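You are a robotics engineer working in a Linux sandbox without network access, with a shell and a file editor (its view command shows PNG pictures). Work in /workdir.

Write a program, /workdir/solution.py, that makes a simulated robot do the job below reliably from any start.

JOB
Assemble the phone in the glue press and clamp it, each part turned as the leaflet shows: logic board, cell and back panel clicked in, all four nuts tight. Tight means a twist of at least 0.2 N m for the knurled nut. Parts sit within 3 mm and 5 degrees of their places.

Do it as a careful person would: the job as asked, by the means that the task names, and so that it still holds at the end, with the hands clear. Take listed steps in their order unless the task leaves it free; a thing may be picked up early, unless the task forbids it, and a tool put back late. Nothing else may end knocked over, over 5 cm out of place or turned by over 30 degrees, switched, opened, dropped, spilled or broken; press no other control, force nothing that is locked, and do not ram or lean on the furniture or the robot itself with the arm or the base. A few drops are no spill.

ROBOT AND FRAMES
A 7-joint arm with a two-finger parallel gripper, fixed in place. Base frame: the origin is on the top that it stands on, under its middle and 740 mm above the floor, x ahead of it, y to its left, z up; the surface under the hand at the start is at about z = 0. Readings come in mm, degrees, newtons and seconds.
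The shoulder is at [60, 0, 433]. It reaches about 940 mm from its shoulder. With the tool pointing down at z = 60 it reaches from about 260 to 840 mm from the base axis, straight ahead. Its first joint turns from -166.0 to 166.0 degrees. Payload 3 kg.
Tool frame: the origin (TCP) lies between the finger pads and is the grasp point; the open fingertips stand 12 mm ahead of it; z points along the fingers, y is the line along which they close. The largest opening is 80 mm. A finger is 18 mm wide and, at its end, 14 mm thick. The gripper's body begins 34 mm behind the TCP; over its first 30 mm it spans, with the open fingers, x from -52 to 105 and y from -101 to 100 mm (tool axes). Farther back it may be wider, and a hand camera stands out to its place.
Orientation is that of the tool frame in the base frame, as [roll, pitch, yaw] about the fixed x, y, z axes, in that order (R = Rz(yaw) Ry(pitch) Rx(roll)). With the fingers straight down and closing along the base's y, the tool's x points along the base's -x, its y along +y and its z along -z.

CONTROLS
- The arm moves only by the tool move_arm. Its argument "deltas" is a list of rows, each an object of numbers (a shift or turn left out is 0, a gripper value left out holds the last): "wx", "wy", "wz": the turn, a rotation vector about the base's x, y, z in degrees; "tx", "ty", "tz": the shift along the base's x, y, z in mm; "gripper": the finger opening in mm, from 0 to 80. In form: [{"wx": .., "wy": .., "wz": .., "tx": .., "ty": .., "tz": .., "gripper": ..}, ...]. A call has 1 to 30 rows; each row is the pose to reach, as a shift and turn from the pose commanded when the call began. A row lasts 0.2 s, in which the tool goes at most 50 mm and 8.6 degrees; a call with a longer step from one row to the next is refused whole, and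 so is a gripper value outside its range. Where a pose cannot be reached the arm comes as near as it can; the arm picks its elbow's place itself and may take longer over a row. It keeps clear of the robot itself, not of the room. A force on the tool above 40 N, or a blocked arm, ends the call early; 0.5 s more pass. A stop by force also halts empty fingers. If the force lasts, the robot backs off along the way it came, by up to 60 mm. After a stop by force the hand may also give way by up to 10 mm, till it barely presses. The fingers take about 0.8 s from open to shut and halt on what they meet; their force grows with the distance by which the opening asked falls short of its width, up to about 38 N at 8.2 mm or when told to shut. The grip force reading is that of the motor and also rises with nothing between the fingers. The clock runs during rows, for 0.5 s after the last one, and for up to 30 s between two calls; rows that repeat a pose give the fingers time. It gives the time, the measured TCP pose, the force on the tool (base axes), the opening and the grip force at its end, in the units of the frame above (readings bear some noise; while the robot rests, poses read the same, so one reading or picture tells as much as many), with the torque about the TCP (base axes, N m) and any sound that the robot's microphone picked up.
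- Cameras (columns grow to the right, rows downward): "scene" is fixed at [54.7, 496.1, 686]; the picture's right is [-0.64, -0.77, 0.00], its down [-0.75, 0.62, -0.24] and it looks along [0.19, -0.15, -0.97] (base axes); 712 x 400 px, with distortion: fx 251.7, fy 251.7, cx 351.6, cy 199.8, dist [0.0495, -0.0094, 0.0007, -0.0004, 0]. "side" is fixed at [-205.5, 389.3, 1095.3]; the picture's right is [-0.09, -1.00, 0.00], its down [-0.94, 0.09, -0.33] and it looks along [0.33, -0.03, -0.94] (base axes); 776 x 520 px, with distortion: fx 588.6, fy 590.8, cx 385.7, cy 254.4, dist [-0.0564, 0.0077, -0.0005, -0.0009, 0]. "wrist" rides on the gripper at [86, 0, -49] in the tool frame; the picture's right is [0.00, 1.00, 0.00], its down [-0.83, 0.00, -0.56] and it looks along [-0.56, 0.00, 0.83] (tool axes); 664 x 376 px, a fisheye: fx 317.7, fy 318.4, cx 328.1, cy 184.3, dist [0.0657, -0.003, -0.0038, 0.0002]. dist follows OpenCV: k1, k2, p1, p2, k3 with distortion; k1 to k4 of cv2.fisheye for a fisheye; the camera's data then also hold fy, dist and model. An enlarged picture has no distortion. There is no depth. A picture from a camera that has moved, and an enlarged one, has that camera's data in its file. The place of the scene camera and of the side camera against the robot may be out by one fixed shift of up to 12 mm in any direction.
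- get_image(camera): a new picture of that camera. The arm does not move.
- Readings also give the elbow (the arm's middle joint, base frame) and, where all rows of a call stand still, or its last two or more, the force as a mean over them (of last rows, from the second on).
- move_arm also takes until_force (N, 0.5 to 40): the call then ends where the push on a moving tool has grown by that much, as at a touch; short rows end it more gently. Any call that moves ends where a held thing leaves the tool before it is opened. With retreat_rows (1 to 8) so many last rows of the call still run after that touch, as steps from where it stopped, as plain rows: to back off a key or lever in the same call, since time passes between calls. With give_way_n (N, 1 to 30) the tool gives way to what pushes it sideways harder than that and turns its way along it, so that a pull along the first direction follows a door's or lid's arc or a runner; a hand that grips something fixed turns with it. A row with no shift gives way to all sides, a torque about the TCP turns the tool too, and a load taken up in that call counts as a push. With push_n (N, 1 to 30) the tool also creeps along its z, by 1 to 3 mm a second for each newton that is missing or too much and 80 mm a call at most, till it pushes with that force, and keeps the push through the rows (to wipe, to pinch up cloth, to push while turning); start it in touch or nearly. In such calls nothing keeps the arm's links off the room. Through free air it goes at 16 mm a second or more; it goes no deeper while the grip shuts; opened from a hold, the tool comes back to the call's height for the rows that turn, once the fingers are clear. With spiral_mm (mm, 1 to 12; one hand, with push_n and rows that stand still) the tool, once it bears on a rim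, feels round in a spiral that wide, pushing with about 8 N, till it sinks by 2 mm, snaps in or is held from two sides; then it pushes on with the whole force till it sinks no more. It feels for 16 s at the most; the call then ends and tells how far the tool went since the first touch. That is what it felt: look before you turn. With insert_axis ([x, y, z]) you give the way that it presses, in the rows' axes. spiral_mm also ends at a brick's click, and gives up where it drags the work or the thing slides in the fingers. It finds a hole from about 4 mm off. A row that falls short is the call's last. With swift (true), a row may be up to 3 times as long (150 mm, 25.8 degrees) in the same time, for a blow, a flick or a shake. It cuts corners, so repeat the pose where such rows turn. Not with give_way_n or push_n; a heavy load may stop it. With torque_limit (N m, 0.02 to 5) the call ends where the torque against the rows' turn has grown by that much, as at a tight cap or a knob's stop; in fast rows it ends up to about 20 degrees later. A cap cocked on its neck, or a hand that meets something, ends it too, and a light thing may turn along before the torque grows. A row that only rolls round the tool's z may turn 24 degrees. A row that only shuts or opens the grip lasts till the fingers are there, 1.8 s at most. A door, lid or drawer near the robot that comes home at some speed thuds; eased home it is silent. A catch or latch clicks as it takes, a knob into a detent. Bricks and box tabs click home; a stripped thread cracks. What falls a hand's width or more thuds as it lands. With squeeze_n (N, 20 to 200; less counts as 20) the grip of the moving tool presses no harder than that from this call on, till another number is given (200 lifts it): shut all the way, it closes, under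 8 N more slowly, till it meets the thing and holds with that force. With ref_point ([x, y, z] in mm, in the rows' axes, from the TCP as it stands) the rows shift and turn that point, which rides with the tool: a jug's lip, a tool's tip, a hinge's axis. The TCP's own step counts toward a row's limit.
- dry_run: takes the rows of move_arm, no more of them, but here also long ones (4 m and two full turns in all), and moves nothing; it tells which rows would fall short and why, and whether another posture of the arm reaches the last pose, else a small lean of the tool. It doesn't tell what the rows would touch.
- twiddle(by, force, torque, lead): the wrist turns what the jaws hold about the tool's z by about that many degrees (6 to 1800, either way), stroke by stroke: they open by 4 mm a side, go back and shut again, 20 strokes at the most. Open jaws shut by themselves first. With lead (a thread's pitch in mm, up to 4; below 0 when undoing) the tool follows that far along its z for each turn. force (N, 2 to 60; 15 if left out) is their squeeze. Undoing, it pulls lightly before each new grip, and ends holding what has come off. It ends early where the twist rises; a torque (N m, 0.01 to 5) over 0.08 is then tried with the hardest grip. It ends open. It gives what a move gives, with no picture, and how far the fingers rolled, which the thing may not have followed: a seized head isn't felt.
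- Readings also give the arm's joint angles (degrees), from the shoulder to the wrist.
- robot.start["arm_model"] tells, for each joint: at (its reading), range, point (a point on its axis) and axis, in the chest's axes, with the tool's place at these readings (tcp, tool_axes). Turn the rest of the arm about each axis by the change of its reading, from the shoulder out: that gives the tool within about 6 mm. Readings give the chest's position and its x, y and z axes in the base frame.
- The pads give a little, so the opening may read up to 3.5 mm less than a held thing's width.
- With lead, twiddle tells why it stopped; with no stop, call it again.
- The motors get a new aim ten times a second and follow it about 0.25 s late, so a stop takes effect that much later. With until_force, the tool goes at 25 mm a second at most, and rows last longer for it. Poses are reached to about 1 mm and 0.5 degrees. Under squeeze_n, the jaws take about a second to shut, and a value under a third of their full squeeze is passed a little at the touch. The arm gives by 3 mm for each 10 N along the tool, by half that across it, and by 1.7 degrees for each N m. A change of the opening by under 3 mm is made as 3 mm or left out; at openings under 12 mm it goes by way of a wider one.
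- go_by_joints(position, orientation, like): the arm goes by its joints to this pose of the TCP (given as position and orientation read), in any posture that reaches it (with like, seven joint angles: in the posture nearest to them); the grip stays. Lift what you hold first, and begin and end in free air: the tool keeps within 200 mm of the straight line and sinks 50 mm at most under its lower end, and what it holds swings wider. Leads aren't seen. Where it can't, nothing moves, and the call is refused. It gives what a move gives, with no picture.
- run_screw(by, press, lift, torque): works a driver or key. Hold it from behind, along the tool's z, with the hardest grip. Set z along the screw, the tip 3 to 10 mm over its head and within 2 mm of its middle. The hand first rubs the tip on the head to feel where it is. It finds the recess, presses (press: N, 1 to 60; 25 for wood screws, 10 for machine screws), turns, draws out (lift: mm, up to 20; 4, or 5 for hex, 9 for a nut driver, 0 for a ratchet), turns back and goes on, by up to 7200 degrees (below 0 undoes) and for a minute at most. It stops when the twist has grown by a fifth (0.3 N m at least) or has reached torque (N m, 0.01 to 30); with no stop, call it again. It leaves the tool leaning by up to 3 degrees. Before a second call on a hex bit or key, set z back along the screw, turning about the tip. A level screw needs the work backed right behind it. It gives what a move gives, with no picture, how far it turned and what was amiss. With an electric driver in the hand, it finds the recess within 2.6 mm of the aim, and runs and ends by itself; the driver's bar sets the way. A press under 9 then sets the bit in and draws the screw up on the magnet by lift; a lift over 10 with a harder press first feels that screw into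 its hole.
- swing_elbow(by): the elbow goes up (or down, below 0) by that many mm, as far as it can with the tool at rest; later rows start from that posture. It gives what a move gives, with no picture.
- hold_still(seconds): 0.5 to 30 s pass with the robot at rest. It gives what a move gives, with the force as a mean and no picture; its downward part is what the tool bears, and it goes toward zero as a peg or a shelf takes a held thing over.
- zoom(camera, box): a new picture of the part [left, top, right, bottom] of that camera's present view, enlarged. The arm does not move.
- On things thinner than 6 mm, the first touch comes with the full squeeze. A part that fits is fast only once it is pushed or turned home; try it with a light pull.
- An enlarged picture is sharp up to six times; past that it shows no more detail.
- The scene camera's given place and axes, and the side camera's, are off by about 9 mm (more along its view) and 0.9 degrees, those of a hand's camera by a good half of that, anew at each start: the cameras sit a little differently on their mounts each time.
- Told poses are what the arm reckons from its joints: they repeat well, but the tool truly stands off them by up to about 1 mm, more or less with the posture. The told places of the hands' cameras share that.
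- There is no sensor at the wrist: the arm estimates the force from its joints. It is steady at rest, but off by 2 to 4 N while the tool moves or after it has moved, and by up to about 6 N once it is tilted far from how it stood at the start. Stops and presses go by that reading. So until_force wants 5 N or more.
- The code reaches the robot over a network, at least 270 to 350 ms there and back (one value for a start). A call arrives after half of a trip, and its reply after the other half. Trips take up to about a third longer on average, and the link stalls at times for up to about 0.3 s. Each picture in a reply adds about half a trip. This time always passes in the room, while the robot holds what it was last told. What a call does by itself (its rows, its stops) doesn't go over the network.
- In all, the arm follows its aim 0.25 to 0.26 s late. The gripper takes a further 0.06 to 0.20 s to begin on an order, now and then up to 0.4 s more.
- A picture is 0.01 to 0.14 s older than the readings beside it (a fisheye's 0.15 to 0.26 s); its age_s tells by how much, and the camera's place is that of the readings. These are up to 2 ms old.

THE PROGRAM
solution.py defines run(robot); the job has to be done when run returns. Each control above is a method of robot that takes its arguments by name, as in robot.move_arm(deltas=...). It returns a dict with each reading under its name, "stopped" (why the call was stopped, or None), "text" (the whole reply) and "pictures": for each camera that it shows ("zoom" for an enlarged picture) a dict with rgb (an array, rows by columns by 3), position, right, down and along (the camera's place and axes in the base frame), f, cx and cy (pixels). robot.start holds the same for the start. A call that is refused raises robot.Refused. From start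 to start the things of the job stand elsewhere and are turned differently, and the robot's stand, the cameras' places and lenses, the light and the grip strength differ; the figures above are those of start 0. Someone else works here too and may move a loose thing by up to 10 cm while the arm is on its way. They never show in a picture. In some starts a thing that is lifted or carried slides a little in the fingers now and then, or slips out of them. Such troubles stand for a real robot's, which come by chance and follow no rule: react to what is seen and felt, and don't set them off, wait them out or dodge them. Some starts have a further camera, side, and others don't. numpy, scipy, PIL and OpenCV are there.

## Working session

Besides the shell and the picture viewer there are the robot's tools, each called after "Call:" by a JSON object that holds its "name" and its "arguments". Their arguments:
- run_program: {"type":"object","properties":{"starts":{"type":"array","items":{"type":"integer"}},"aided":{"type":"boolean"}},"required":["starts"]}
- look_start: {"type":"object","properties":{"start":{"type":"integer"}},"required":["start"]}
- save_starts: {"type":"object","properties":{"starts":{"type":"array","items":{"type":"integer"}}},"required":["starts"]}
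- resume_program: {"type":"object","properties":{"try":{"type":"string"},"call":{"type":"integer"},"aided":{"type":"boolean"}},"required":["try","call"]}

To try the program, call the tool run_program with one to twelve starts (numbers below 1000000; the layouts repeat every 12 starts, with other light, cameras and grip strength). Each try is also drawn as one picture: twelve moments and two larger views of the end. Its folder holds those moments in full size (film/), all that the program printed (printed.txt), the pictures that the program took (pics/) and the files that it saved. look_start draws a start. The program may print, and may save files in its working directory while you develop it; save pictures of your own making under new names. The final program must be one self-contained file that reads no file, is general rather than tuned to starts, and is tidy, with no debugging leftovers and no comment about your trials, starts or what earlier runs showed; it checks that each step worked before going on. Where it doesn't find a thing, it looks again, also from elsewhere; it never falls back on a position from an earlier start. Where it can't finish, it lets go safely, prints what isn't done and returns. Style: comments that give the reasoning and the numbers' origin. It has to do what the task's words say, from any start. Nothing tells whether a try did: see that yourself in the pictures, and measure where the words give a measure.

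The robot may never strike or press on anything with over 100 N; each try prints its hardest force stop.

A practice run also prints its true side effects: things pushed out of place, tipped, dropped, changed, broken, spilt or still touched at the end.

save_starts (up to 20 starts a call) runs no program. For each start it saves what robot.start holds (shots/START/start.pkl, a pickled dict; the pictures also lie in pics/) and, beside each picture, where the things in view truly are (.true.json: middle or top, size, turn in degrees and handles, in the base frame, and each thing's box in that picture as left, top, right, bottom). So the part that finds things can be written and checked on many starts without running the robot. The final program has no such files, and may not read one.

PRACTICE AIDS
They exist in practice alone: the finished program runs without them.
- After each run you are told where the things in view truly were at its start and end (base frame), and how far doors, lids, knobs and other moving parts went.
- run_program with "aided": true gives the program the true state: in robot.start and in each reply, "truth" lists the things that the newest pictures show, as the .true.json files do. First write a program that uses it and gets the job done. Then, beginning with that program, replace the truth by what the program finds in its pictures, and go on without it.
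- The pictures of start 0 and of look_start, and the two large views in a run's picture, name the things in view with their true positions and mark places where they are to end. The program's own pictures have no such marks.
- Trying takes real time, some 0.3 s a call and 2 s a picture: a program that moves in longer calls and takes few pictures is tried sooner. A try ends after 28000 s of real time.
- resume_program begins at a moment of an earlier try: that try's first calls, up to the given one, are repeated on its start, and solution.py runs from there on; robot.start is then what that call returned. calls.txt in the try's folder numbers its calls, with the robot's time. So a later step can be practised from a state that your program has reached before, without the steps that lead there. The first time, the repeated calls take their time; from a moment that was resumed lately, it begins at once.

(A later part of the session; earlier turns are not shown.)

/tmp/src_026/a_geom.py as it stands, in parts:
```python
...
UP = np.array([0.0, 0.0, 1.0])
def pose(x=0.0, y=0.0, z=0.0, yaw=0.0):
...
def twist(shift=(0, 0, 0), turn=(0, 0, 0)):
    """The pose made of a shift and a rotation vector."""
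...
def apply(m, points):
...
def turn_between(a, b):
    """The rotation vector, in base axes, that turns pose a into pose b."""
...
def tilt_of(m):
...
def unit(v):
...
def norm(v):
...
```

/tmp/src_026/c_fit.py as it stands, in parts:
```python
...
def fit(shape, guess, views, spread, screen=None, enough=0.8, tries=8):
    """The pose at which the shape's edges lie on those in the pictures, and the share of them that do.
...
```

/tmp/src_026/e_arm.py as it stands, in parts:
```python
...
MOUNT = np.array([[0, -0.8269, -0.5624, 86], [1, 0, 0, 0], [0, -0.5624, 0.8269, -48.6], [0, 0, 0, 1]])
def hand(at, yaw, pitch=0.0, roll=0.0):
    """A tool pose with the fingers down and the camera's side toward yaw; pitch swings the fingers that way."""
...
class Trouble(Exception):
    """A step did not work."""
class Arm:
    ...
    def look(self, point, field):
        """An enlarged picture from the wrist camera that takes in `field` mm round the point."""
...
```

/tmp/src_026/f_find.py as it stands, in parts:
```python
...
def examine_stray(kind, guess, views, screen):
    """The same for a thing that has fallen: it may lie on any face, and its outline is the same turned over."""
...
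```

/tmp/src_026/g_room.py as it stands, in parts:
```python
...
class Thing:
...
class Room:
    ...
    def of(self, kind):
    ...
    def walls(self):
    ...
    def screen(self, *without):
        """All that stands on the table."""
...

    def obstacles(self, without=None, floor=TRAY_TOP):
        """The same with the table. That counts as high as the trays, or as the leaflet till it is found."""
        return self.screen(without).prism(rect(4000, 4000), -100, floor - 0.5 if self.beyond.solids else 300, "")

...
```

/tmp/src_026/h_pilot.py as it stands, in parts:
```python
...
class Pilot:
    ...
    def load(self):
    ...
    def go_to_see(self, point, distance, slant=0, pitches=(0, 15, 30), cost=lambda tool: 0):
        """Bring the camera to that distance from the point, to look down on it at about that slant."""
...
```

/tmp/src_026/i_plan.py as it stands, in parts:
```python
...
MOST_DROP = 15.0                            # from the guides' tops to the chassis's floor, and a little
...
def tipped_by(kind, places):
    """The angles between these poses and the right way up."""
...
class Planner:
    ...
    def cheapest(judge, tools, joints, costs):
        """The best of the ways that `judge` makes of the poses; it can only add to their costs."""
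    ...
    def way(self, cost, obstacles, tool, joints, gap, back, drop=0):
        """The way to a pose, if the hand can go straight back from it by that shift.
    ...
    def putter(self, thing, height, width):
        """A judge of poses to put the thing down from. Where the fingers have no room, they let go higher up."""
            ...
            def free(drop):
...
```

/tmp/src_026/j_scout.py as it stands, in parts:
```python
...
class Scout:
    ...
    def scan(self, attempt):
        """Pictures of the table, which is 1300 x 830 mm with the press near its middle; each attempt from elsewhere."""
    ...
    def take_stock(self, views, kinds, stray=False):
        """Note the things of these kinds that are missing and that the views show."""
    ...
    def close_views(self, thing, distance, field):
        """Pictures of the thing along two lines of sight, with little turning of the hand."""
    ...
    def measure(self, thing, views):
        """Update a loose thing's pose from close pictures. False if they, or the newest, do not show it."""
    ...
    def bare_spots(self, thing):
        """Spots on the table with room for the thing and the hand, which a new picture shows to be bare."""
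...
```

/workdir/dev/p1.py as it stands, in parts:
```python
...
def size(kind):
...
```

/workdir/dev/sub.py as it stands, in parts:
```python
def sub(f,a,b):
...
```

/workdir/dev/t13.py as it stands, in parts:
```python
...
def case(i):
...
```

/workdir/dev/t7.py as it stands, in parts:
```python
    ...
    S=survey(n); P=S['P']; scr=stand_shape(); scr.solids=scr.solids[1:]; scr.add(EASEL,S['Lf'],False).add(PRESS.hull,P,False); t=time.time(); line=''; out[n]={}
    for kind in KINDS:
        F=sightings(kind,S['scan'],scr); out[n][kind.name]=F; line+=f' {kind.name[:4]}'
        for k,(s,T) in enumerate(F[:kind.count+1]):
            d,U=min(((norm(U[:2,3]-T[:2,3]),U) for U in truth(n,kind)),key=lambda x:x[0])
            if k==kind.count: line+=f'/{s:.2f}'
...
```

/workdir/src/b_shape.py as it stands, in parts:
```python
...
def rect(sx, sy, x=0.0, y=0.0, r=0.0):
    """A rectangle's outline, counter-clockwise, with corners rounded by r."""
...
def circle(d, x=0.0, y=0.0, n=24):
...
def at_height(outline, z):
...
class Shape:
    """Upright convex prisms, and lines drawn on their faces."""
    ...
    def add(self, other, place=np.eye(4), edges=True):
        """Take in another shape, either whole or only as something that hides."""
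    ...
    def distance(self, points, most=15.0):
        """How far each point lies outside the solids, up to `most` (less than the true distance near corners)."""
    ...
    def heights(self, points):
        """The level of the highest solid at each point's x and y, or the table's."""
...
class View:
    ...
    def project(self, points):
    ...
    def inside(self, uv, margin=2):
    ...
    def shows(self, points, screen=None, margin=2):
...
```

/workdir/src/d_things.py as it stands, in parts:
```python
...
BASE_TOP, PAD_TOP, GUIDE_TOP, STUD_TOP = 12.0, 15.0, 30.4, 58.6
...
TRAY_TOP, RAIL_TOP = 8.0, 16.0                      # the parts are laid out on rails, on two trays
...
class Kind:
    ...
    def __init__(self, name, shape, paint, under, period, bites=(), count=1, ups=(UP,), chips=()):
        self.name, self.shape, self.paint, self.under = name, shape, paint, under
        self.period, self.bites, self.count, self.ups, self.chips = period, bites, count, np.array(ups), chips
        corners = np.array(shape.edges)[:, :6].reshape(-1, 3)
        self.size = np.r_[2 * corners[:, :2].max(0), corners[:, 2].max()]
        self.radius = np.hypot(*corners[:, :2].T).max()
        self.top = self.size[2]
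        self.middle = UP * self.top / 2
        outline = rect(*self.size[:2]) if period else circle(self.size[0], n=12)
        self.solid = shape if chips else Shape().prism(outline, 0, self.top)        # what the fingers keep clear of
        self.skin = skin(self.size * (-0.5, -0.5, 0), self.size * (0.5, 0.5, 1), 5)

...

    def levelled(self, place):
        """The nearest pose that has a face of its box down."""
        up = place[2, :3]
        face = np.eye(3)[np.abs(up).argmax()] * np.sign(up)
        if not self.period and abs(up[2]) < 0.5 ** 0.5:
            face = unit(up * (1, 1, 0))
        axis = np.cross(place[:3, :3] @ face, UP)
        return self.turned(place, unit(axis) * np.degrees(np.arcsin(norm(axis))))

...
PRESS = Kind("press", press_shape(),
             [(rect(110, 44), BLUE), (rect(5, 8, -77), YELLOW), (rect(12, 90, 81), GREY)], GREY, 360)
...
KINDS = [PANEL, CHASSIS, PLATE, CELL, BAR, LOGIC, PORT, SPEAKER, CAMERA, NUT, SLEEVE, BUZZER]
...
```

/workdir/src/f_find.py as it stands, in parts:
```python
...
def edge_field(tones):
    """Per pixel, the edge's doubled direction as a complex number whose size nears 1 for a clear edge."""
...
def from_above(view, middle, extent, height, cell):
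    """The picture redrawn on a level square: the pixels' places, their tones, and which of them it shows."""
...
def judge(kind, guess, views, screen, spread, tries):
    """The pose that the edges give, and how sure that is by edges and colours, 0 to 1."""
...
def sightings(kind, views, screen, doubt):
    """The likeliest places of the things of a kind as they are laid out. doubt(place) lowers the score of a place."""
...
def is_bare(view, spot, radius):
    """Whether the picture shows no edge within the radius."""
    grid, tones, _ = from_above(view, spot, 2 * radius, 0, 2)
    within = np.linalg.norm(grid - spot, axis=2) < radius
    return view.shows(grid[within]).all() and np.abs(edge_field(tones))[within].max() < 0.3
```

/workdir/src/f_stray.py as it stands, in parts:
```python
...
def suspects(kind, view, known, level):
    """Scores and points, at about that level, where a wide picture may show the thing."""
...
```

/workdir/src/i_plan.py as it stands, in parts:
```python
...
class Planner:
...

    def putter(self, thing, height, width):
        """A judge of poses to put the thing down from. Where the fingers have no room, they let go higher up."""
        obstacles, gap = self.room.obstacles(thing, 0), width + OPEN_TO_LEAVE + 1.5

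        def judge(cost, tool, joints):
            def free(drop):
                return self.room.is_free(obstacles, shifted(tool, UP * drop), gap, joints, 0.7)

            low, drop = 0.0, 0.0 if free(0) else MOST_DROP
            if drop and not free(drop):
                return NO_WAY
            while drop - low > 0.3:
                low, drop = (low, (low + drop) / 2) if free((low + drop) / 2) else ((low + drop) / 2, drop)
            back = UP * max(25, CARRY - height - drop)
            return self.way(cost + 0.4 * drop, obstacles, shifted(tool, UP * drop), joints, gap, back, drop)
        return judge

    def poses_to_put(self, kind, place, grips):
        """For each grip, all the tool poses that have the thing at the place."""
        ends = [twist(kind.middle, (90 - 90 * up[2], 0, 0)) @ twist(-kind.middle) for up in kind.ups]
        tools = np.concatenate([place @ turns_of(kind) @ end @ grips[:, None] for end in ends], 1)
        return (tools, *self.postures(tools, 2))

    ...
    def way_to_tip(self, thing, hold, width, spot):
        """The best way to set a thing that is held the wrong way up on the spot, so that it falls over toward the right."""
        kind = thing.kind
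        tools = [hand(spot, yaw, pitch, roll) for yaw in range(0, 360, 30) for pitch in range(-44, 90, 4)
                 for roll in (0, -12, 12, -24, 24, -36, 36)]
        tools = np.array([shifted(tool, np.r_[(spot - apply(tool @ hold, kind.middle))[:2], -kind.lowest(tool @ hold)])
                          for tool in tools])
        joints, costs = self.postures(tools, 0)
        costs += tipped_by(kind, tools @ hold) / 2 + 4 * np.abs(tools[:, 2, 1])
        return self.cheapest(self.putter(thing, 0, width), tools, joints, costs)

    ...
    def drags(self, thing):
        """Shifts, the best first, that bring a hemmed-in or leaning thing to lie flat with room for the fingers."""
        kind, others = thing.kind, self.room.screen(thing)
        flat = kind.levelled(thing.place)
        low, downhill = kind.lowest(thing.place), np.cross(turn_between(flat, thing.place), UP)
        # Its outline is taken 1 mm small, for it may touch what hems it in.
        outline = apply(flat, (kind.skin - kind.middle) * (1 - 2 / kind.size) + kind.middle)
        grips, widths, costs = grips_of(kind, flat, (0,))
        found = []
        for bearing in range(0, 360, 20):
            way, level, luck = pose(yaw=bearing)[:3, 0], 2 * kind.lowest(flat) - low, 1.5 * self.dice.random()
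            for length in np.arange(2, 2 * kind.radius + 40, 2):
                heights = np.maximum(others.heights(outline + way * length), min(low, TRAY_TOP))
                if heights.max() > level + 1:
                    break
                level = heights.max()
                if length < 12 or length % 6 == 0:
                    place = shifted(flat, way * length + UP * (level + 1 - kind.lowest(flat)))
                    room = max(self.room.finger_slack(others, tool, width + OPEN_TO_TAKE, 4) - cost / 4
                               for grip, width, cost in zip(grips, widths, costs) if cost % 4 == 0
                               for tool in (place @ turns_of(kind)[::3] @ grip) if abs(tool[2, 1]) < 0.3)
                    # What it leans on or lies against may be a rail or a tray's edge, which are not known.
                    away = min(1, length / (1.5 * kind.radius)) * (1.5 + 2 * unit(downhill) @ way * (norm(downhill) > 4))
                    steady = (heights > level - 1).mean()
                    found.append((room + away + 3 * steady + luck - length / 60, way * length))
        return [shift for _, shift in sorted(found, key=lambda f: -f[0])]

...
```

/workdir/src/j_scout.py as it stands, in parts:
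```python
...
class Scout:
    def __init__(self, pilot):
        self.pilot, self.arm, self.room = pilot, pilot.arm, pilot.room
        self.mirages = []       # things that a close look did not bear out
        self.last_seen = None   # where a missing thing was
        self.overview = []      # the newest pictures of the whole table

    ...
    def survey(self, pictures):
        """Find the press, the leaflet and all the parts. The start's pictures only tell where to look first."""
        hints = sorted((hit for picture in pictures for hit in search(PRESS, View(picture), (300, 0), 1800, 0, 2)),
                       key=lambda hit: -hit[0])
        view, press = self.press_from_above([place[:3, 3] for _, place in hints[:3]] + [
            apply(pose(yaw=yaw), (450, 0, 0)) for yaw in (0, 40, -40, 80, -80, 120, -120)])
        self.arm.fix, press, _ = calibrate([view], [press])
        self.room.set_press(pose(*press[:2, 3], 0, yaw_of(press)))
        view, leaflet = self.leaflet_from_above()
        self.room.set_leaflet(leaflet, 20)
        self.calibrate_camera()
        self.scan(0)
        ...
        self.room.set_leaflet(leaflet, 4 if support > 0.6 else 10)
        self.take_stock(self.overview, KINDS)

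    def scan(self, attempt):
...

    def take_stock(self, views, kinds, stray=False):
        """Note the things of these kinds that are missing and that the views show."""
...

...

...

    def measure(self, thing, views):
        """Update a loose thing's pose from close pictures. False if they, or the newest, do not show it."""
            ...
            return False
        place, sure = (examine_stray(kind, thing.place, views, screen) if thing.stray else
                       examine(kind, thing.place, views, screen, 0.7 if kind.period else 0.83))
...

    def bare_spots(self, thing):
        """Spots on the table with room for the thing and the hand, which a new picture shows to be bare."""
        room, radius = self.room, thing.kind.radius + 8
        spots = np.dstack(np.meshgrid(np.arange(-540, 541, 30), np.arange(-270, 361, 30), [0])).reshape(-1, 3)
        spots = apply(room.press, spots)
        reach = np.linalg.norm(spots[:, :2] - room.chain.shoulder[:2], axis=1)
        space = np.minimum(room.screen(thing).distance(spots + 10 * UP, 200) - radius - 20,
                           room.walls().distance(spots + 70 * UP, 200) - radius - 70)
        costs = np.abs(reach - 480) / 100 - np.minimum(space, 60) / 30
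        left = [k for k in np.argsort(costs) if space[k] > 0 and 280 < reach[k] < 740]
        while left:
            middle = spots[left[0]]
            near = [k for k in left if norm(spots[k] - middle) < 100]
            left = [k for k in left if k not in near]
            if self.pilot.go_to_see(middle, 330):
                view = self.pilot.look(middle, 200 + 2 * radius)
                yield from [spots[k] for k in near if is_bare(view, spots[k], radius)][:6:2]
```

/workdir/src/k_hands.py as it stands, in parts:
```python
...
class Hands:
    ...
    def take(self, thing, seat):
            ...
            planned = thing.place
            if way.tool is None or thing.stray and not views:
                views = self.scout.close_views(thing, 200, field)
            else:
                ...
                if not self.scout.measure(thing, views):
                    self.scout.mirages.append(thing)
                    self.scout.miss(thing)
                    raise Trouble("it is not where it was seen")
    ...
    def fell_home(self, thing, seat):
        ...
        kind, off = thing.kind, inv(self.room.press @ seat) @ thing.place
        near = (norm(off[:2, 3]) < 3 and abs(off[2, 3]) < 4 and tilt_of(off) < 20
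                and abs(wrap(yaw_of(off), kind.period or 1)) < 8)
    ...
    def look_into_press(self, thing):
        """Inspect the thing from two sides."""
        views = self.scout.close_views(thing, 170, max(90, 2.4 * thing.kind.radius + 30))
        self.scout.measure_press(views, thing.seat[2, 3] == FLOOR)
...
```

```bash
cd /workdir; cat dev/hook.py dev/drop.py dev/t12.py dev/t13.py; cat dev/build.py
```

```text
# ---- development hook: logging, checkpoints ----
import pickle,time,os,functools,traceback,glob
np.set_printoptions(precision=2,suppress=True,linewidth=200)
def sh(T): return np.r_[T[:3,3],Rotation.from_matrix(T[:3,:3]).as_euler('xyz',degrees=True)]
class G: n=0; t=0; log=None; depth=0; job=None; views=0; truth=[]; t0=time.time(); last=None
def L(*a): G.log.write(f'{G.n:4d} {G.t:6.0f} '+' '*G.depth+' '.join(f'{x:.2f}' if isinstance(x,(float,np.floating)) else str(x) for x in a)+'\n'); G.log.flush()
class Spy:
    def __init__(s,r): s.r=r; s.start=r.start; s.Refused=r.Refused
    def __getattr__(s,k):
        def f(**kw):
            try: x=getattr(s.r,k)(**kw)
            except s.r.Refused as e: L('!REFUSED',k,str(e)[:30],G.q,np.round(kw.get('like',0)),np.round(kw.get('position',0))); raise
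            G.n+=1; G.t=x.get('time',G.t); G.last=x; G.q=x.get('joint angles',getattr(G,'q',0))
            if x.get('truth'): G.truth=x['truth']
            odd=[l[:110] for l in x['text'].split('\n') if l.startswith('heard') or 'out of reach' in l]
            st=x.get('stopped')
            if st or odd:
                calm=st and ('as much as was asked' in st or 'torque grew' in st)
                L('.' if calm and not odd else '!',k,(st or '')[:25 if calm else 150] if not calm else st[-22:],odd or '',np.array(x['position']),np.array(x['ft_force']),'gap',x['finger_gap'],*(('tq',x['wrist_torque'],x['grasp_force']) if 'torque_limit' in kw else ()))
            return x
        return f
def trace(cls,name,pre=None,post=None):
    old=getattr(cls,name)
    @functools.wraps(old)
    def new(*a,**k):
        if pre: L(name,*pre(*a,**k))
        G.depth+=bool(pre); t=time.process_time()
        try: r=old(*a,**k)
        except Exception as e:
            G.depth-=bool(pre); L('!',name,'raised',repr(e)); raise
        G.depth-=bool(pre)
        said=post and post(r,*a,**k)
        if said is not None: L(name,'->',*said,f'[{time.process_time()-t:.0f}s]' if time.process_time()-t>4 else '')
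        return r
    setattr(cls,name,new)
_look=Arm.look
def look(s,point,field):
    v=_look(s,point,field); v.no=G.n
    d={k:x for k,x in v.__dict__.items() if k not in('_tones','hand','rgb')}; d.update(solids=v.hand.solids,boxes=v.hand.boxes,tcp=s.tcp,truth=G.truth)
    os.makedirs('views',exist_ok=True); pickle.dump(d,open(f'views/{G.n}.pkl','wb')); cv2.imwrite(f'views/{G.n}.png',v.rgb[:,:,::-1],[cv2.IMWRITE_PNG_COMPRESSION,1])
    return v
Arm.look=look
FITS=[]
_fit=fit
def fit(shape,guess,views,spread,screen=None,enough=.8,tries=8):
    r=_fit(shape,guess,views,spread,screen,enough,tries); FITS.append(r); return r
_judge=judge
def judge(*a):
    r=_judge(*a); SURE.append(r[1]); return r
SURE=[]
def sup(): s=[round(f[1],2) for f in FITS[-3:]]; n=len(FITS); FITS.clear(); u=max(SURE,default=0); SURE.clear(); return f'sup{s}/{n} sure {u:.2f}'
def wy(w): return 'NONE' if w.tool is None else f'cost {w.cost:.1f} lean {180-tilt_of(w.tool):.0f} drop {w.drop:.1f} q {np.round(w.joints).astype(int)}'
TN={'chassis':'phone chassis','camera':'rear camera','buzzer':'buzzer motor','speaker':'ringer speaker','port board':'port board','logic board':'logic board','cell':'pouch cell','back panel':'back panel','pressure plate':'pressure plate','bar':'clamp bar','sleeve':'stop sleeve','nut':'knurled nut'}
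def trus(kind,near): return sorted((x for x in G.truth if x['name']==TN[kind.name]),key=lambda x:norm(x['centre']-near))
def tru(t): return ''.join(f"TRUE {np.array(x['centre']).astype(int)} t{x['tilt']} y{x['yaw']:.0f}" for x in trus(t.kind,t.middle)[:1])
def nos(V): return [v.no for v in V]
trace(Planner,'way_to_take',None,lambda r,s,t,p=None:(wy(r[0]),'w',r[1],'' if r[0].tool is None else sh(inv(t.place)@r[0].tool).round()))
trace(Planner,'way_to_put',None,lambda r,*a:(wy(r),))
trace(Planner,'way_to_touch',None,lambda r,s,p,*a:(wy(r),'' if r.tool is None else sh(inv(s.room.press)@r.tool).round(1)))
trace(Planner,'way_to_turn',None,lambda r,*a:(wy(r[0]),len(r[1])))
trace(Scout,'measure',None,lambda r,s,t,V:(r,nos(V),sh(t.place),sup(),tru(t) if t.stray else ''))
trace(Scout,'measure_press',None,lambda r,s,V,i:(r,nos(V),sh(s.room.press)[[0,1,2,5]],sup()))
trace(Scout,'calibrate_camera',None,lambda r,s:(sh(s.arm.fix),sh(s.room.press),sup()))
trace(Scout,'take_stock',None,lambda r,s,V,k,*a:(nos(V),[(t.kind.name[:4],*sh(t.place)[[0,1,2,5]].round().astype(int).tolist(),int(tilt_of(t.place))) for t in s.room.things if t.kind in k],sup()))
trace(Scout,'tie_heights',None,lambda r,s,x:(x,))
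trace(Scout,'seek',lambda s,k:(k.name,s.last_seen))
trace(Scout,'find_press_again',lambda s:())
_mh=Scout.measure_hold
def mh(s):
    h=s.pilot.hold; r=_mh(s); L('measure_hold ->',r,[G.n],sh(inv(h)@s.pilot.hold),sup()); return r
Scout.measure_hold=mh
trace(Arm,'settle',None,lambda r,s,g,b,w:(r,s.tcp[:3,3]-g[:3,3],turn_between(g,s.tcp)))
trace(Hands,'take',lambda s,t,p:(t.kind.name,))
trace(Hands,'grasp',None,lambda r,s,*a:('gap',s.arm.gap,s.width,s.arm.reply['grasp_force']))
trace(Hands,'put',lambda s,seat:())
trace(Hands,'set_aside',lambda s,g=None:())
trace(Hands,'release',lambda s,w,p,seat=None:(sh(inv(p)@s.arm.tcp@s.pilot.hold),))
trace(Hands,'inspect',None,lambda r,s,t,V:(nos(V),None if r is None else sh(r),sup()))
trace(Hands,'drag',lambda s,t:())
trace(Hands,'tip_over',lambda s:())
trace(Hands,'slide',lambda s,w,x,st:(x,))
trace(Planner,'way_to_tip',None,lambda r,s,t,h,*a:(wy(r),'' if r.tool is None else tipped_by(t.kind,r.tool@h)))
trace(Hands,'touch',None,lambda r,s,*a:(tips_height(s.arm.tcp)-s.room.press[2,3],))
trace(Hands,'stands_proud',None,lambda r,*a:(r,))
trace(Hands,'clicks',None,lambda r,*a:(r,))
trace(Hands,'rub',lambda s,t,o,c:(c,))
trace(Hands,'tighten',lambda s,n:(),lambda r,s,n:(n.turned,))
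trace(Pilot,'route',None,lambda r,s,a,b,c:(len(r),a.round(),b.round()) if len(r)>2 or not r else None)
KN={k.name:k for k in KINDS}
def save_state(j):
    seats=[s for k,s in STEPS]
    st=dict(n=G.n,fix=j.arm.fix,aim=j.arm.aim,press=j.room.press,beyond=j.room.beyond.__dict__,left=len(j.to_do),overview=nos(j.scout.overview),dir=getattr(G,'dir',os.getcwd()),
      things=[(t.kind.name,t.place,next((i for i,s in enumerate(seats) if s is t.seat),None)) for t in j.room.things])
    pickle.dump(st,open(f'state{G.n}.pkl','wb'))
def load_view(d,no):
    x=pickle.load(open(f'{d}/views/{no}.pkl','rb')); v=View.__new__(View); v.__dict__.update(x); v._tones={}; v.hand=Shape(); v.hand.solids=x['solids']; v.hand.boxes=x['boxes']
    v.rgb=cv2.imread(f'{d}/views/{no}.png')[:,:,::-1].copy(); return v
def load_state(j,st):
    j.arm.fix=st['fix']; j.room.press=st['press']; j.room.beyond.__dict__.update(st['beyond']); j.to_do=j.to_do[len(j.to_do)-st['left']:]; j.arm.aim=st['aim']
    for n,p,i in st['things']:
        t=Thing(KN[n],p); t.seat=None if i is None else STEPS[i][1]; j.room.things.append(t)
    j.scout.overview=[load_view(st['dir'],no) for no in st['overview']]; G.dir=st['dir']
STOP_AT=0
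class Todo(list):
    def pop(s,k):
        r=list.pop(s,k); save_state(G.job); L('== done',r[0],f'real {time.time()-G.t0:.0f} cpu {time.process_time():.0f}')
        if len(s)<=STOP_AT: s.clear()
        return r
_work=Job.work
def work(j):
    G.job=j; j.to_do=Todo(j.to_do); save_state(j); L('== start',f'real {time.time()-G.t0:.0f} cpu {time.process_time():.0f}'); _work(j)
Job.work=work
_run=run
def run(robot):
    G.log=open('log.txt','w'); spy=Spy(robot)
    try:
        if 'pictures' in robot.start and 'wrist' in robot.start['pictures'] and robot.start['time']==0: return _run(spy)
        d,n=open('/workdir/dev/resume.txt').read().split(); st=pickle.load(open(f'/workdir/runs/{d}/state{n}.pkl','rb')); G.n=int(n)
        s0=pickle.load(open(f"/workdir/shots/{int(d.split('start')[1])%12}/start.pkl",'rb'))
        spy.start=dict(s0,**{k:v for k,v in robot.start.items() if k!='pictures'}); spy.start['pictures']=spy.get_image(camera='wrist')['pictures']
        j=Job(spy); load_state(j,st); j.work(); j.finish()
    except Exception:
        L(traceback.format_exc()); print(traceback.format_exc()[-600:])
# ---- development: drop each part once on its way (even starts mod 24 < 12) or turn it over (else), and let the program recover
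import re
S=int(re.findall(r'start(\d+)',os.getcwd())[0]); RNG=np.random.default_rng(S+int(os.path.basename(os.getcwd())[:3])*1000); FLIP=(S//12)%2==1
STOP_AT=8
class D: left=None; done=set(); data=[]
def shots(job,thing,near):
    sc,p=job.scout,job.pilot; V=[]
    t=trus(thing.kind,near)
    p.go_to_see(np.r_[near[:2],10],300,0); V.append(p.look(np.r_[near[:2],10],330))
    t=trus(thing.kind,near)
    if t: L('## DROPPED',thing.kind.name,'from',near.round(),'press',apply(inv(job.room.press),t[0]['centre']).round(),'TRUE',t[0]['centre'],'t',t[0]['tilt'],'y',t[0]['yaw'],V[0].no)
    else: L('## DROPPED',thing.kind.name,'unseen')
    save_state(job)
_gbj=Arm.go_by_joints
def slip(s):
    job=G.job; s.grip(0); D.left=None; D.pending=(job.pilot.held,apply(s.tcp@job.pilot.hold,job.pilot.held.kind.middle)); raise Trouble('SLIP')
def gbj(s,goal,like):
    if D.left is not None and G.job.pilot.held:
        q=np.linspace(s.joints,like,200); T=G.job.room.chain.forward(q)[0]; d=np.r_[0,np.cumsum(np.linalg.norm(np.diff(T[:,:3,3],axis=0),axis=1))]
        if d[-1]>D.left:
            n=int(np.searchsorted(d,D.left)); cost=d/RNG.uniform(18,40)+np.arange(200)*np.abs(q[1]-q[0]).max()/7
            ks=[int(np.searchsorted(cost,c)) for c in np.arange(cost[n],0,-1)][::-1]
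            if len(ks)>20: _gbj(s,T[ks[-20]],q[ks[-20]]); ks=ks[-19:]
            more=[min(199,int(np.searchsorted(cost,cost[n]+c))) for c in (1,2)]
            rows=s.rows([T[k] for k in ks+more])
            for r in rows[-2:]: r['gripper']=min(80.,s.gap+14)
            try: s.note(s.robot.move_arm(deltas=rows))
            except s.robot.Refused: s.grip(min(80,s.gap+14))
            s.aim=s.tcp; slip(s)
        D.left-=d[-1]
    return _gbj(s,goal,like)
Arm.go_by_joints=gbj
_mh2=Scout.measure_hold
def mh2(s):
    if D.left is not None: s.arm.grip(min(80,s.arm.gap+14)); slip(s.arm)
    return _mh2(s)
Scout.measure_hold=mh2
_rec=Job.recover
def rec(j):
    _rec(j)
    if getattr(D,'pending',None): p,D.pending=D.pending,None; shots(j,*p)
Job.recover=rec
_take=Hands.take
def take(s,thing,seat):
    kind=thing.kind; first=id(seat) not in D.done and (kind is not CHASSIS or RNG.random()<.3 and not FLIP)
    if first and FLIP:
        ups=kind.ups; kind.ups=-ups if len(ups)==1 else np.array([(1.,0,0),(-1,0,0)]) if kind.period else np.array([pose(yaw=y)[:3,0] for y in range(0,360,10)])
        old=Planner.way_to_take; s.planner.way_to_take=lambda t,p=None: old(s.planner,t)
        try: _take(s,thing,seat); D.done.add(id(seat)); s.tip_over()
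        finally: kind.ups=ups; del s.planner.way_to_take
        D.pending=(thing,thing.middle); s.latest=None; raise Trouble('FLIPPED')
    _take(s,thing,seat)
    if first and s.pilot.held:
        D.done.add(id(seat)); far=norm((s.arm.tcp[:3,3]-s.room.press[:3,3])[:2])
        D.left=RNG.uniform(15,far+30) if RNG.random()<.55 else max(15,far+RNG.uniform(-110,110))
Hands.take=take
def seek(s,kind):
    count,near,s.last_seen=len(s.room.of(kind)),s.last_seen,None
    if near is not None:
        for distance,slant in ((300,0),(330,30)):
            spot=np.r_[near[:2],10]
            if s.pilot.go_to_see(spot,distance,slant):
                s.take_stock([s.pilot.look(spot,330)],[kind],True)
                if len(s.room.of(kind))>count:
                    t=s.room.of(kind)[-1]; L('seek found',t.middle,tilt_of(t.place),tru(t))
                    x=trus(kind,t.middle)
                    if x and norm(x[0]['centre'][:2]-t.middle[:2])>12: L('!! WRONG FIND'); s.close_views(Thing(kind,pose(*x[0]['centre'])),200,2.4*kind.radius+40)
                    return
    L('!! SEEK FAILED'); x=trus(kind,near if near is not None else np.zeros(3))
    if x: s.close_views(Thing(kind,pose(*x[0]['centre'])),200,2.4*kind.radius+40)
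    raise GiveUp
Scout.seek=seek
class GiveUp(Exception): pass
def work2(j):
    G.job=j; j.to_do=Todo(j.to_do); save_state(j)
    while j.to_do:
        name,step,*details=j.to_do[0]
        for attempt in range(8):
            try: step(*details); break
            except GiveUp: L('!! GAVE UP',name); break
            except (Trouble,j.arm.robot.Refused) as t:
                L('trouble:',t)
                try: j.recover()
                except Trouble: pass
        else: L('!! GAVE UP',name)
        if j.pilot.held: j.hands.let_go()
        D.left=None; j.to_do.pop(0); j.hands.latest,j.hands.chanced,j.hands.planner.failed=None,False,[]
Job.work=work2
part=int(__import__('sys').argv.pop(1))
exec(open('/workdir/dev/t13.py').read())
for i,(d,no,k,c,t,y,near) in enumerate(drops('026')):
    if i%2!=part: continue
    room=state_room(d,no); v=load_view(d,no); t0=time.time(); clean(room,k,dict(centre=c),[v]); v.hand=Shape().add(finger_screen(40),v.tcp,False)
    if not v.shows(c[None].astype(float))[0]: continue
    hits=suspects(k,v,known_of(room),12)
    rank=[j for j,(s,p) in enumerate(hits) if norm(v.project(p)-v.project(c))/v.scale(c)<max(6,k.radius/3)]
    print(d[9:],no,k.name[:4],'t',t,'rank',rank[:1],*([round(hits[rank[0]][0])] if rank else []),'top',[round(h[0]) for h in hits[:4]],f'{time.time()-t0:.0f}s',flush=True)
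exec(open('/workdir/dev/lib2.py').read())
def known_of(room,*without):
    s=Shape().add(PRESS.shape,room.press)
    for t in room.things:
        if t not in without: s.add(t.kind.shape,t.place)
    return s
def clean(room,k,T,V):
    TT=[x for v in V for x in v.truth]
    room.things=[t for t in room.things if not(t.kind is k and (k.count==1 or T and norm(t.middle-T['centre'])<60 and (t.seat is None or norm(t.middle-T['centre'])<9)))]
    room.things=[t for t in room.things if t.kind is NUT or t.seat is not None or any(x['name']==TN[t.kind.name] and norm(x['centre']-t.middle)<8 for x in TT)]
def case(i):
    d,nos,kn,p,T=CASES[i]; k=KN[kn]; room=state_room(d,max(n for n in statenos(d) if n<=nos[0]))
    V=[load_view(d,n) for n in nos]; clean(room,k,T,V)
    for v in V: v.hand=Shape().add(finger_screen(40),v.tcp,False)
    return d,k,np.r_[p[:2],max(p[2],2)],T,room,V
CASES=pickle.load(open('/tmp/cases.pkl','rb'))
if len(sys.argv)>1:
    out={}
    for i in range(int(sys.argv[1]),len(CASES),2):
        if sys.argv[2]=='pos' and not CASES[i][4] or sys.argv[2]=='neg' and (CASES[i][4] or i%6>1): continue
        d,k,p,T,room,V=case(i); t0=time.time()
        out[i]=locate(k,p,16+k.radius/4,V,room.screen(),known_of(room)); 
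    pickle.dump(out,open(f'/tmp/loc{sys.argv[2]}{sys.argv[1]}.pkl','wb')); print(time.time()-t0)
import glob,sys
src=[open(f).read().rstrip('\n') for f in sorted(glob.glob('/workdir/src/*.py'))]
txt=src[0]
for s in src[1:]: txt+='\n\n\n'+s.lstrip('\n')
for f in sys.argv[1:]: txt+='\n\n\n'+open(f).read()
open('/workdir/solution.py','w').write(txt.rstrip('\n')+'\n')
compile(txt,'s','exec')
```

```bash
cd /workdir; cat > /tmp/e1.py <<'EOF'
exec(open('dev/sub.py').read())
import re
p='src/j_scout.py'; s=open(p).read()
a=s.index("    def take_stock("); b=s.index("    def measure(self")
new='''    def take_stock(self, kind):
        """The places of the things of a kind that the overview shows as laid out, and that are not yet known."""
        others = self.room.screen()

        def doubt(place):
            middle = apply(place, kind.middle)
            if any(norm((middle - thing.middle)[:2]) < 0.6 * min(kind.size[:2]) for thing in self.room.of(kind)):
                return 0
            return 0.6 if 0 < others.heights(middle[None])[0] < 100 else 1      # it may be a detail of another thing

        return sightings(kind, self.overview, self.room.walls(), doubt)

    def miss(self, thing):
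        self.room.things.remove(thing)
        self.last_seen = thing.place

    def seek(self, kind):
        """Find a missing thing: where it was, then farther and farther round there, then on the whole table."""
        room, last, self.last_seen, refuted = self.room, self.last_seen, None, []

        def is_at(point):
            if any(norm(point - other) < 12 for other in refuted):
                return False
            views = self.views_of(point, 200, 2.4 * kind.radius + 60)
            place, worth = self.locate(kind, point, views)
            if worth > 0.3:
                room.things.append(Thing(kind, kind.likest(place, room.press if last is None else last), True))
            elif worth < 0.15:
                refuted.append(point)
            return worth > 0.3

        if last is not None:
            near = apply(last, kind.middle)
            near[2] = min(near[2], room.screen().heights(near[None])[0] + RAIL_TOP, STUD_TOP)
            if is_at(near):
                return
            for field in (240, 330, 440):
                if any(map(is_at, self.leads(kind, self.views_of(np.r_[near[:2], 10], field + 20, field)))):
                    return
        for attempt in range(3):
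            self.scan(attempt)
            if (any(is_at(apply(place, kind.middle)) for place in self.take_stock(kind))
                    or any(map(is_at, self.leads(kind, self.overview)))):
                return
        raise Trouble(f"no {kind.name} was found")

    def locate(self, kind, point, views):
        views = [view for view in views if view.inside(view.project(point), 10)]
        if not views:
            return None, 0
        return locate(kind, point, 20 + kind.radius / 4, views, self.room.screen(), self.room.known())

    def leads(self, kind, views):
        """The few points at which wide pictures most likely show a missing thing."""
        known, points, found = self.room.known(), [], []
        for _, point in sorted((hit for view in views for hit in suspects(kind, view, known, RAIL_TOP)),
                               key=lambda hit: -hit[0]):
            if len(points) < 4 + 2 * len(views) and all(norm(point - other) > 12 for other in points):
                points.append(point)
                found.append(self.locate(kind, point, views))
        return [apply(place, kind.middle) for place, worth in sorted(found, key=lambda f: -f[1])[:4] if worth > 0.08]

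    def views_of(self, point, distance, field):
        """Pictures of the point along two lines of sight, with little turning of the hand."""
        views = []

        def cost(tool):
            sight = unit((tool @ MOUNT)[:3, 3] - point)
            return (norm(turn_between(tool, self.arm.tcp)) / 20 + self.pilot.dice.random() / 2
                    + 4 * any(unit(view.eye - point) @ sight > 0.93 for view in views))

        for slant in (15, 30):
            if self.pilot.go_to_see(point, distance, slant, cost=cost):
                views.append(self.pilot.look(point, field))
        return views

'''
s=s[:a]+new+s[b:]
a=s.index("    def bare_spots(")
s=s[:a]+'''    def bare_spots(self, thing):
        """Spots on the table, well within its edges, with room for the thing and the hand; the best first."""
        room, radius, found = self.room, thing.kind.radius + 8, []
        spots = np.dstack(np.meshgrid(np.arange(-500, 501, 20), np.arange(-260, 341, 20), [0])).reshape(-1, 3)
        spots = apply(room.press, spots)
        reach = np.linalg.norm(spots[:, :2] - room.chain.shoulder[:2], axis=1)
        space = np.minimum(room.screen(thing).distance(spots + 10 * UP, 200) - radius - 20,
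                           room.walls().distance(spots + 70 * UP, 200) - radius - 70)
        costs = (np.abs(reach - 480) / 100 - np.minimum(space, 60) / 30
                 + np.linalg.norm(spots - self.arm.tcp[:3, 3], axis=1) / 300)
        for k in np.argsort(costs):
            if (space[k] > 0 and 280 < reach[k] < 740 and all(norm(spots[k] - spot) > 55 for spot in found)
                    and any(is_bare(view, spots[k], radius) for view in self.overview)):
                found.append(spots[k])
                yield spots[k]
'''
open(p,'w').write(s)
sub(p,'''        self.mirages = []       # things that a close look did not bear out
        self.last_seen = None   # where a missing thing was
''','''        self.last_seen = None   # the pose that a missing thing had
''')
sub(p,'''        self.take_stock(self.overview, KINDS)
''','''        for kind in KINDS:
            # Of the turns that look alike, take the one that is laid out as it is to be built in.
            self.room.things += [Thing(kind, kind.likest(place, self.room.press)) for place in self.take_stock(kind)]
''')
sub(p,'''examine_stray(kind, thing.place, views, screen) if thing.stray else''','''judge(kind, thing.place, views, screen, (2, 2, 2, 4, 4, 4), 4) if thing.stray else''')
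p='src/k_hands.py'
sub(p,'''            if way.tool is None or thing.stray and not views:
                views = self.scout.close_views(thing, 200, field)''','''            if way.tool is None or thing.stray and not views:
                views = self.scout.views_of(thing.middle, 200, field)''')
sub(p,'''                    self.scout.mirages.append(thing)
''','')
sub(p,"self.scout.close_views(thing, 170,","self.scout.views_of(thing.middle, 170,")
sub(p,"norm(off[:2, 3]) < 3 and abs(off[2, 3]) < 4 and tilt_of(off) < 20","norm(off[:2, 3]) < 4 and abs(off[2, 3]) < 5 and tilt_of(off) < 35")
p='src/g_room.py'
sub(p,'''    def obstacles(self''','''    def known(self):
        """The edges that are known to be on the table."""
        s = Shape().add(PRESS.shape, self.press)
        for thing in self.things:
            s.add(thing.kind.shape, thing.place)
        return s

    def obstacles(self''')
p='src/d_things.py'
sub(p,'''    def levelled(self, place):''','''    def likest(self, place, other):
        """Of the poses that look the same as this one, the one that is turned most like the other."""
        alike = [place @ end @ pose(yaw=yaw) for end in self.ends for yaw in range(0, 360, self.period or 10)]
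        return min(alike, key=lambda one: norm(turn_between(one, other)))

    def levelled(self, place):''')
sub(p,'''        outline = rect(*self.size[:2]) if period''','''        self.ends = [twist(self.middle, (90 - 90 * up[2], 0, 0)) @ twist(-self.middle) for up in ups]
        outline = rect(*self.size[:2]) if period''')
p='src/i_plan.py'
sub(p,'''        ends = [twist(kind.middle, (90 - 90 * up[2], 0, 0)) @ twist(-kind.middle) for up in kind.ups]
''','')
sub(p,"for end in ends], 1)","for end in kind.ends], 1)")
sub(p,"def putter(self, thing, height, width):","def putter(self, thing, height, width, most_drop=MOST_DROP):")
sub(p,"0.0 if free(0) else MOST_DROP","0.0 if free(0) else most_drop")
sub(p,'''        costs += tipped_by(kind, tools @ hold) / 2 + 4 * np.abs(tools[:, 2, 1])
        return self.cheapest(self.putter(thing, 0, width), tools, joints, costs)''','''        # A flat thing falls the right way from 65 degrees. That is worth letting go a little above the table.
        tipped = tipped_by(kind, tools @ hold)
        costs += tipped / 4 + np.maximum(0, tipped - 65) * 0.75 + 4 * np.abs(tools[:, 2, 1])
        return self.cheapest(self.putter(thing, 0, width, 2 * MOST_DROP), tools, joints, costs)''')
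sub(p,'''                if heights.max() > level + 1:
                    break
''','''                if heights.max() > level + 1:
                    if length > 6:      # at first it may seem to lie in what it touches
                        break
                    continue
''')
p='src/f_find.py'
sub(p,'''    grid, tones, _ = from_above(view, spot, 2 * radius, 0, 2)
    within = np.linalg.norm(grid - spot, axis=2) < radius
    return view.shows(grid[within]).all() and np.abs(edge_field(tones))[within].max() < 0.3''','''    if not view.shows(spot + at_height(circle(2 * radius), 0)).all():
        return False
    grid, tones, _ = from_above(view, spot, 2 * radius, 0, 2)
    return np.abs(edge_field(tones))[np.linalg.norm(grid - spot, axis=2) < radius].max() < 0.3''')
EOF
python3 /tmp/e1.py; cat dev/lib2.py; cat dev/t9.py; sed -n 40,70p src/a_geom.py
```

```text
exec(open('/workdir/dev/lib.py').read())
KN={k.name:k for k in KINDS}
def load_view(d,no):
    d=d if d.startswith('/') else '/workdir/runs/'+d
    x=pickle.load(open(f'{d}/views/{no}.pkl','rb')); v=View.__new__(View); v.__dict__.update(x); v._tones={}; v.hand=Shape(); v.hand.solids=x['solids']; v.hand.boxes=x['boxes']
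    v.rgb=cv2.imread(f'{d}/views/{no}.png')[:,:,::-1].copy(); return v
def state_room(d,n):
    st=pickle.load(open(f'/workdir/runs/{d}/state{n}.pkl','rb')); room=Room(load(f"/workdir/shots/{int(d.split('start')[1])%12}/start.pkl"))
    room.press=st['press']; room.beyond.__dict__.update(st['beyond'])
    for n,p,i in st['things']:
        t=Thing(KN[n],p); t.seat=None if i is None else STEPS[i][1]; room.things.append(t)
    return room
def show(d,nos,w=440):
    ims=[cv2.resize(load_view(d,n).rgb[:,:,::-1],(w,w),interpolation=cv2.INTER_AREA) if isinstance(n,int) else cv2.resize(n,(w,w),interpolation=cv2.INTER_AREA) for n in nos]
    for im,n in zip(ims,nos):
        if isinstance(n,int): cv2.putText(im,str(n),(5,20),0,.6,(0,255,255),1)
    c=min(len(ims),max(1,1400//w)); ims+=[ims[0]*0]*(-len(ims)%c)
    cv2.imwrite('/workdir/v/a.png',np.vstack([np.hstack(ims[i:i+c]) for i in range(0,len(ims),c)]))
import re
def drops(run):
    """(dir, view number, kind, centre, tilt, yaw) of each drop"""
    out=[]
    for d in sorted(glob.glob(f'/workdir/runs/{run}*')):
        for l in open(d+'/log.txt'):
            m=re.search(r'## DROPPED (.*) from \[(.*?)\] press.*TRUE \[(.*?)\] t (\d+) y (\S+) (\d+)',l)
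            if m: out.append((d.split('/')[-1],int(m[6]),KN[m[1]],np.array(eval(m[3])),int(m[4]),float(m[5]),np.array(m[2].split(),float)))
    return out
def crop(v,p,mm,w=220,im=None):
    uv=v.project(np.array(p,float)); r=mm/2*v.scale(np.array(p,float))
    M=np.array([[w/2/r,0,w/2-uv[0]*w/2/r],[0,w/2/r,w/2-uv[1]*w/2/r]])
    return cv2.warpAffine(v.rgb[:,:,::-1].copy() if im is None else im,M,(w,w),flags=cv2.INTER_AREA)
def sheet(ims,labels,c=6):
    for im,t in zip(ims,labels): cv2.putText(im,t,(3,14),0,.45,(0,255,255),1)
    ims=ims+[ims[0]*0]*(-len(ims)%c); cv2.imwrite('/workdir/v/a.png',np.vstack([np.hstack(ims[i:i+c]) for i in range(0,len(ims),c)]))
def viewnos(d): return sorted(int(f.split('/')[-1][:-4]) for f in glob.glob(f'/workdir/runs/{d}/views/*.pkl'))
def statenos(d): return sorted(int(f.split('state')[-1][:-4]) for f in glob.glob(f'/workdir/runs/{d}/state*.pkl'))
def close_cases(run):
    """pairs of close views taken of (supposed) strays: dir, nos, kind, aim point, truth or None"""
    out=[]
    for d in sorted(glob.glob(f'/workdir/runs/{run}*')):
        dd=d.split('/')[-1]; V=viewnos(dd); kind=None; pend=None
        for l in open(d+'/log.txt'):
            b=l[12:].strip()
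            if not l[:4].strip().isdigit(): continue
            n=int(l[:4])
            m=re.match(r'(take|seek|## DROPPED) (%s)'%'|'.join(KN),b)
            if m: kind=KN[m[2]]
            nos=None
            m=re.match(r'measure -> (\w+) \[(\d+), (\d+)\].*TRUE',b)
            if m: nos=[int(m[2]),int(m[3])]
            if b.startswith('!! WRONG') or b.startswith('!! SEEK'): nos=[x for x in V if x>n][:2]
            if not nos or len(nos)<2: continue
            vs=[pickle.load(open(f'{d}/views/{x}.pkl','rb')) for x in nos]
            rays=[(v['camera'][:3,3],unit(v['camera'][:3,:3]@np.r_[(v['size']/2-v['centre'])/v['f'],1])) for v in vs]
            A=sum(np.eye(3)-np.outer(r,r) for e,r in rays)
            if np.linalg.eigvalsh(A)[0]<.01: continue
            p=np.linalg.solve(A,sum((np.eye(3)-np.outer(r,r))@e for e,r in rays))
            if norm(p-rays[0][0])>230 or abs(p[2]-20)>60: continue
            T=sorted((x for x in vs[-1]['truth'] if x['name']==TN[kind.name]),key=lambda x:norm(x['centre']-p))
            T=T[0] if T and norm(T[0]['centre']-p)<12+kind.radius/3 else None
            out.append((dd,nos,kind,p,T))
    return out
exec(open('/workdir/dev/lib.py').read())
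for n in map(int,sys.argv[1:]):
    room=mkroom(n); pl=Planner(room); t=time.time(); line=''
    for kind,seat in STEPS:
        th=next(x for x in room.things if x.kind is kind and x.seat is None); G=room.press@seat
        way,w=pl.way_to_take(th,G)
        if way.tool is None:
            way,w=pl.way_to_take(th); line+=f' {kind.name[:4]}:NONE({way.cost:.0f})'
        else:
            H=inv(way.tool)@th.place; p=pl.way_to_put(th,H,w,G); g=inv(H)
            line+=f' {kind.name[:4]}:{way.cost:.0f}'+(f'p{180-tilt_of(g):.0f}' if tilt_of(g)<179 else '')+(f'd{p.drop:.0f}' if p.drop else '')
        th.place=G; th.seat=seat
    print(n,round(time.time()-t),line,flush=True)


def turn_between(a, b):
    """The rotation vector, in base axes, that turns pose a into pose b."""
    return Rotation.from_matrix(b[:3, :3] @ a[:3, :3].T).as_rotvec(degrees=True)


def shifted(m, shift):
    out = m.copy()
    out[:3, 3] += shift
    return out


def yaw_of(m):
    return float(np.degrees(np.arctan2(m[1, 0] - m[0, 1], m[0, 0] + m[1, 1])))


def tilt_of(m):
    return float(np.degrees(np.arccos(np.clip(m[2, 2], -1, 1))))


def wrap(angle, period=360.0):
    return (angle + period / 2) % period - period / 2


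def unit(v):
    return v / np.maximum(np.linalg.norm(v, axis=-1, keepdims=True), 1e-9)


def norm(v):
    return float(np.linalg.norm(v))
```

```bash
cd /workdir; ls /tmp/loc*.pkl; cat dev/t14.py; cat > dev/t15.py <<'EOF'
sys_=__import__('sys'); sys_.argv=sys_.argv[:1]
exec(open('/workdir/dev/t13.py').read())
out={}
for k in (0,1): out.update(pickle.load(open(f'/tmp/locpos{k}.pkl','rb')))
R=[]
for i,(pl,m) in sorted(out.items()):
    if m<.3: continue
    d,k,p,T,room,V=case(i); sc=room.screen()
    pl2,s=judge(k,pl,V,sc,(2,2,2,4,4,4),4)
    one=fit(k.shape,pl2,V[-1:],(0.3,)*6,sc,tries=1)[1]
    R.append((s,i,k.name,m,one,norm(pl2[:3,3]-pl[:3,3]),norm(turn_between(pl,pl2)),T['tilt']))
for r in sorted(R)[:22]: print('%.2f'%r[0],r[1],r[2],'merit %.2f one %.2f moved %.1f %.1f tilt %d'%r[3:])
print(sorted(round(r[4],2) for r in R)[:10], sorted(round(r[5],1) for r in R)[-10:])
EOF
OMP_NUM_THREADS=1 python3 dev/t15.py
```

```text
/tmp/locneg0.pkl
/tmp/locneg1.pkl
/tmp/locpos0.pkl
/tmp/locpos1.pkl
sys_argv=__import__('sys').argv; mode=sys_argv[1]; del sys_argv[1:]
exec(open('/workdir/dev/t13.py').read())
R={**pickle.load(open(f'/tmp/loc{mode}0.pkl','rb')),**pickle.load(open(f'/tmp/loc{mode}1.pkl','rb'))}
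ims=[];lab=[];good=[]
for i in sorted(R):
    d,nos,kn,p,T=CASES[i]; k=KN[kn]; f=R[i]
    def ok(f):
        t=tilt_of(f[0]); dt=min(abs(t-T['tilt']),abs(180-t-T['tilt']) if len(k.ups)>1 else 999)
        return dt<8 and norm(apply(f[0],k.middle)-T['centre'])<(4.5 if k.radius<50 else 8)
    if T and ok(f) and f[1]>.3 or not T and f[1]<.2: good.append(round(float(f[1]),2)); continue
    print(i,kn[:4],'true',T and T['tilt'],'got',round(tilt_of(f[0])),round(f[1],2),'err',T and (apply(f[0],k.middle)-T['centre']).round())
    for n in nos:
        v=load_view(d,n); ims.append(crop(v,apply(f[0],k.middle),2.4*k.radius+16,170,cv2.dilate(over(v,(k.shape,f[0]),step=.1),np.ones((2,2))))); lab.append(str(i))
print(len(good),'good of',len(R),np.percentile(good,[0,5,10,25,50,75,90,100]))
if ims: sheet(ims[:48],lab[:48],8)
0.39 49 camera merit 0.41 one 0.66 moved 0.0 0.0 tilt 90
0.46 47 nut merit 0.47 one 0.48 moved 0.1 1.6 tilt 90
0.52 191 speaker merit 0.37 one 0.72 moved 0.0 0.0 tilt 90
0.53 176 nut merit 0.48 one 0.50 moved 0.3 1.0 tilt 90
0.54 232 bar merit 0.38 one 0.40 moved 0.9 0.0 tilt 78
0.61 146 camera merit 0.70 one 0.60 moved 0.2 0.2 tilt 90
0.62 48 camera merit 0.73 one 0.97 moved 0.6 0.6 tilt 180
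0.63 38 bar merit 0.56 one 0.75 moved 0.0 0.0 tilt 90
0.65 54 speaker merit 0.47 one 0.87 moved 0.2 0.0 tilt 90
0.66 190 buzzer merit 1.09 one 0.78 moved 0.1 0.9 tilt 0
0.67 7 port board merit 1.18 one 0.80 moved 0.1 0.4 tilt 0
0.68 161 port board merit 0.53 one 0.84 moved 0.0 0.0 tilt 90
0.68 196 logic board merit 1.46 one 0.66 moved 0.6 1.6 tilt 0
0.68 194 logic board merit 1.19 one 0.74 moved 0.2 0.2 tilt 20
0.69 51 buzzer merit 0.87 one 0.73 moved 0.2 0.9 tilt 90
0.69 113 logic board merit 0.69 one 0.78 moved 0.3 1.0 tilt 24
0.69 111 port board merit 0.58 one 0.95 moved 0.2 2.2 tilt 180
0.70 58 port board merit 0.79 one 0.87 moved 0.3 3.6 tilt 180
0.70 68 logic board merit 0.52 one 0.85 moved 0.3 2.3 tilt 180
0.71 200 pressure plate merit 0.70 one 0.74 moved 0.0 0.1 tilt 180
0.71 114 cell merit 0.70 one 0.70 moved 0.0 0.1 tilt 11
0.71 235 nut merit 0.74 one 0.66 moved 0.0 0.1 tilt 0
[0.4, 0.48, 0.5, 0.6, 0.64, 0.66, 0.66, 0.66, 0.66, 0.7] [0.5, 0.6, 0.6, 0.6, 0.9, 1.0, 1.1, 1.1, 1.2, 2.1]
```

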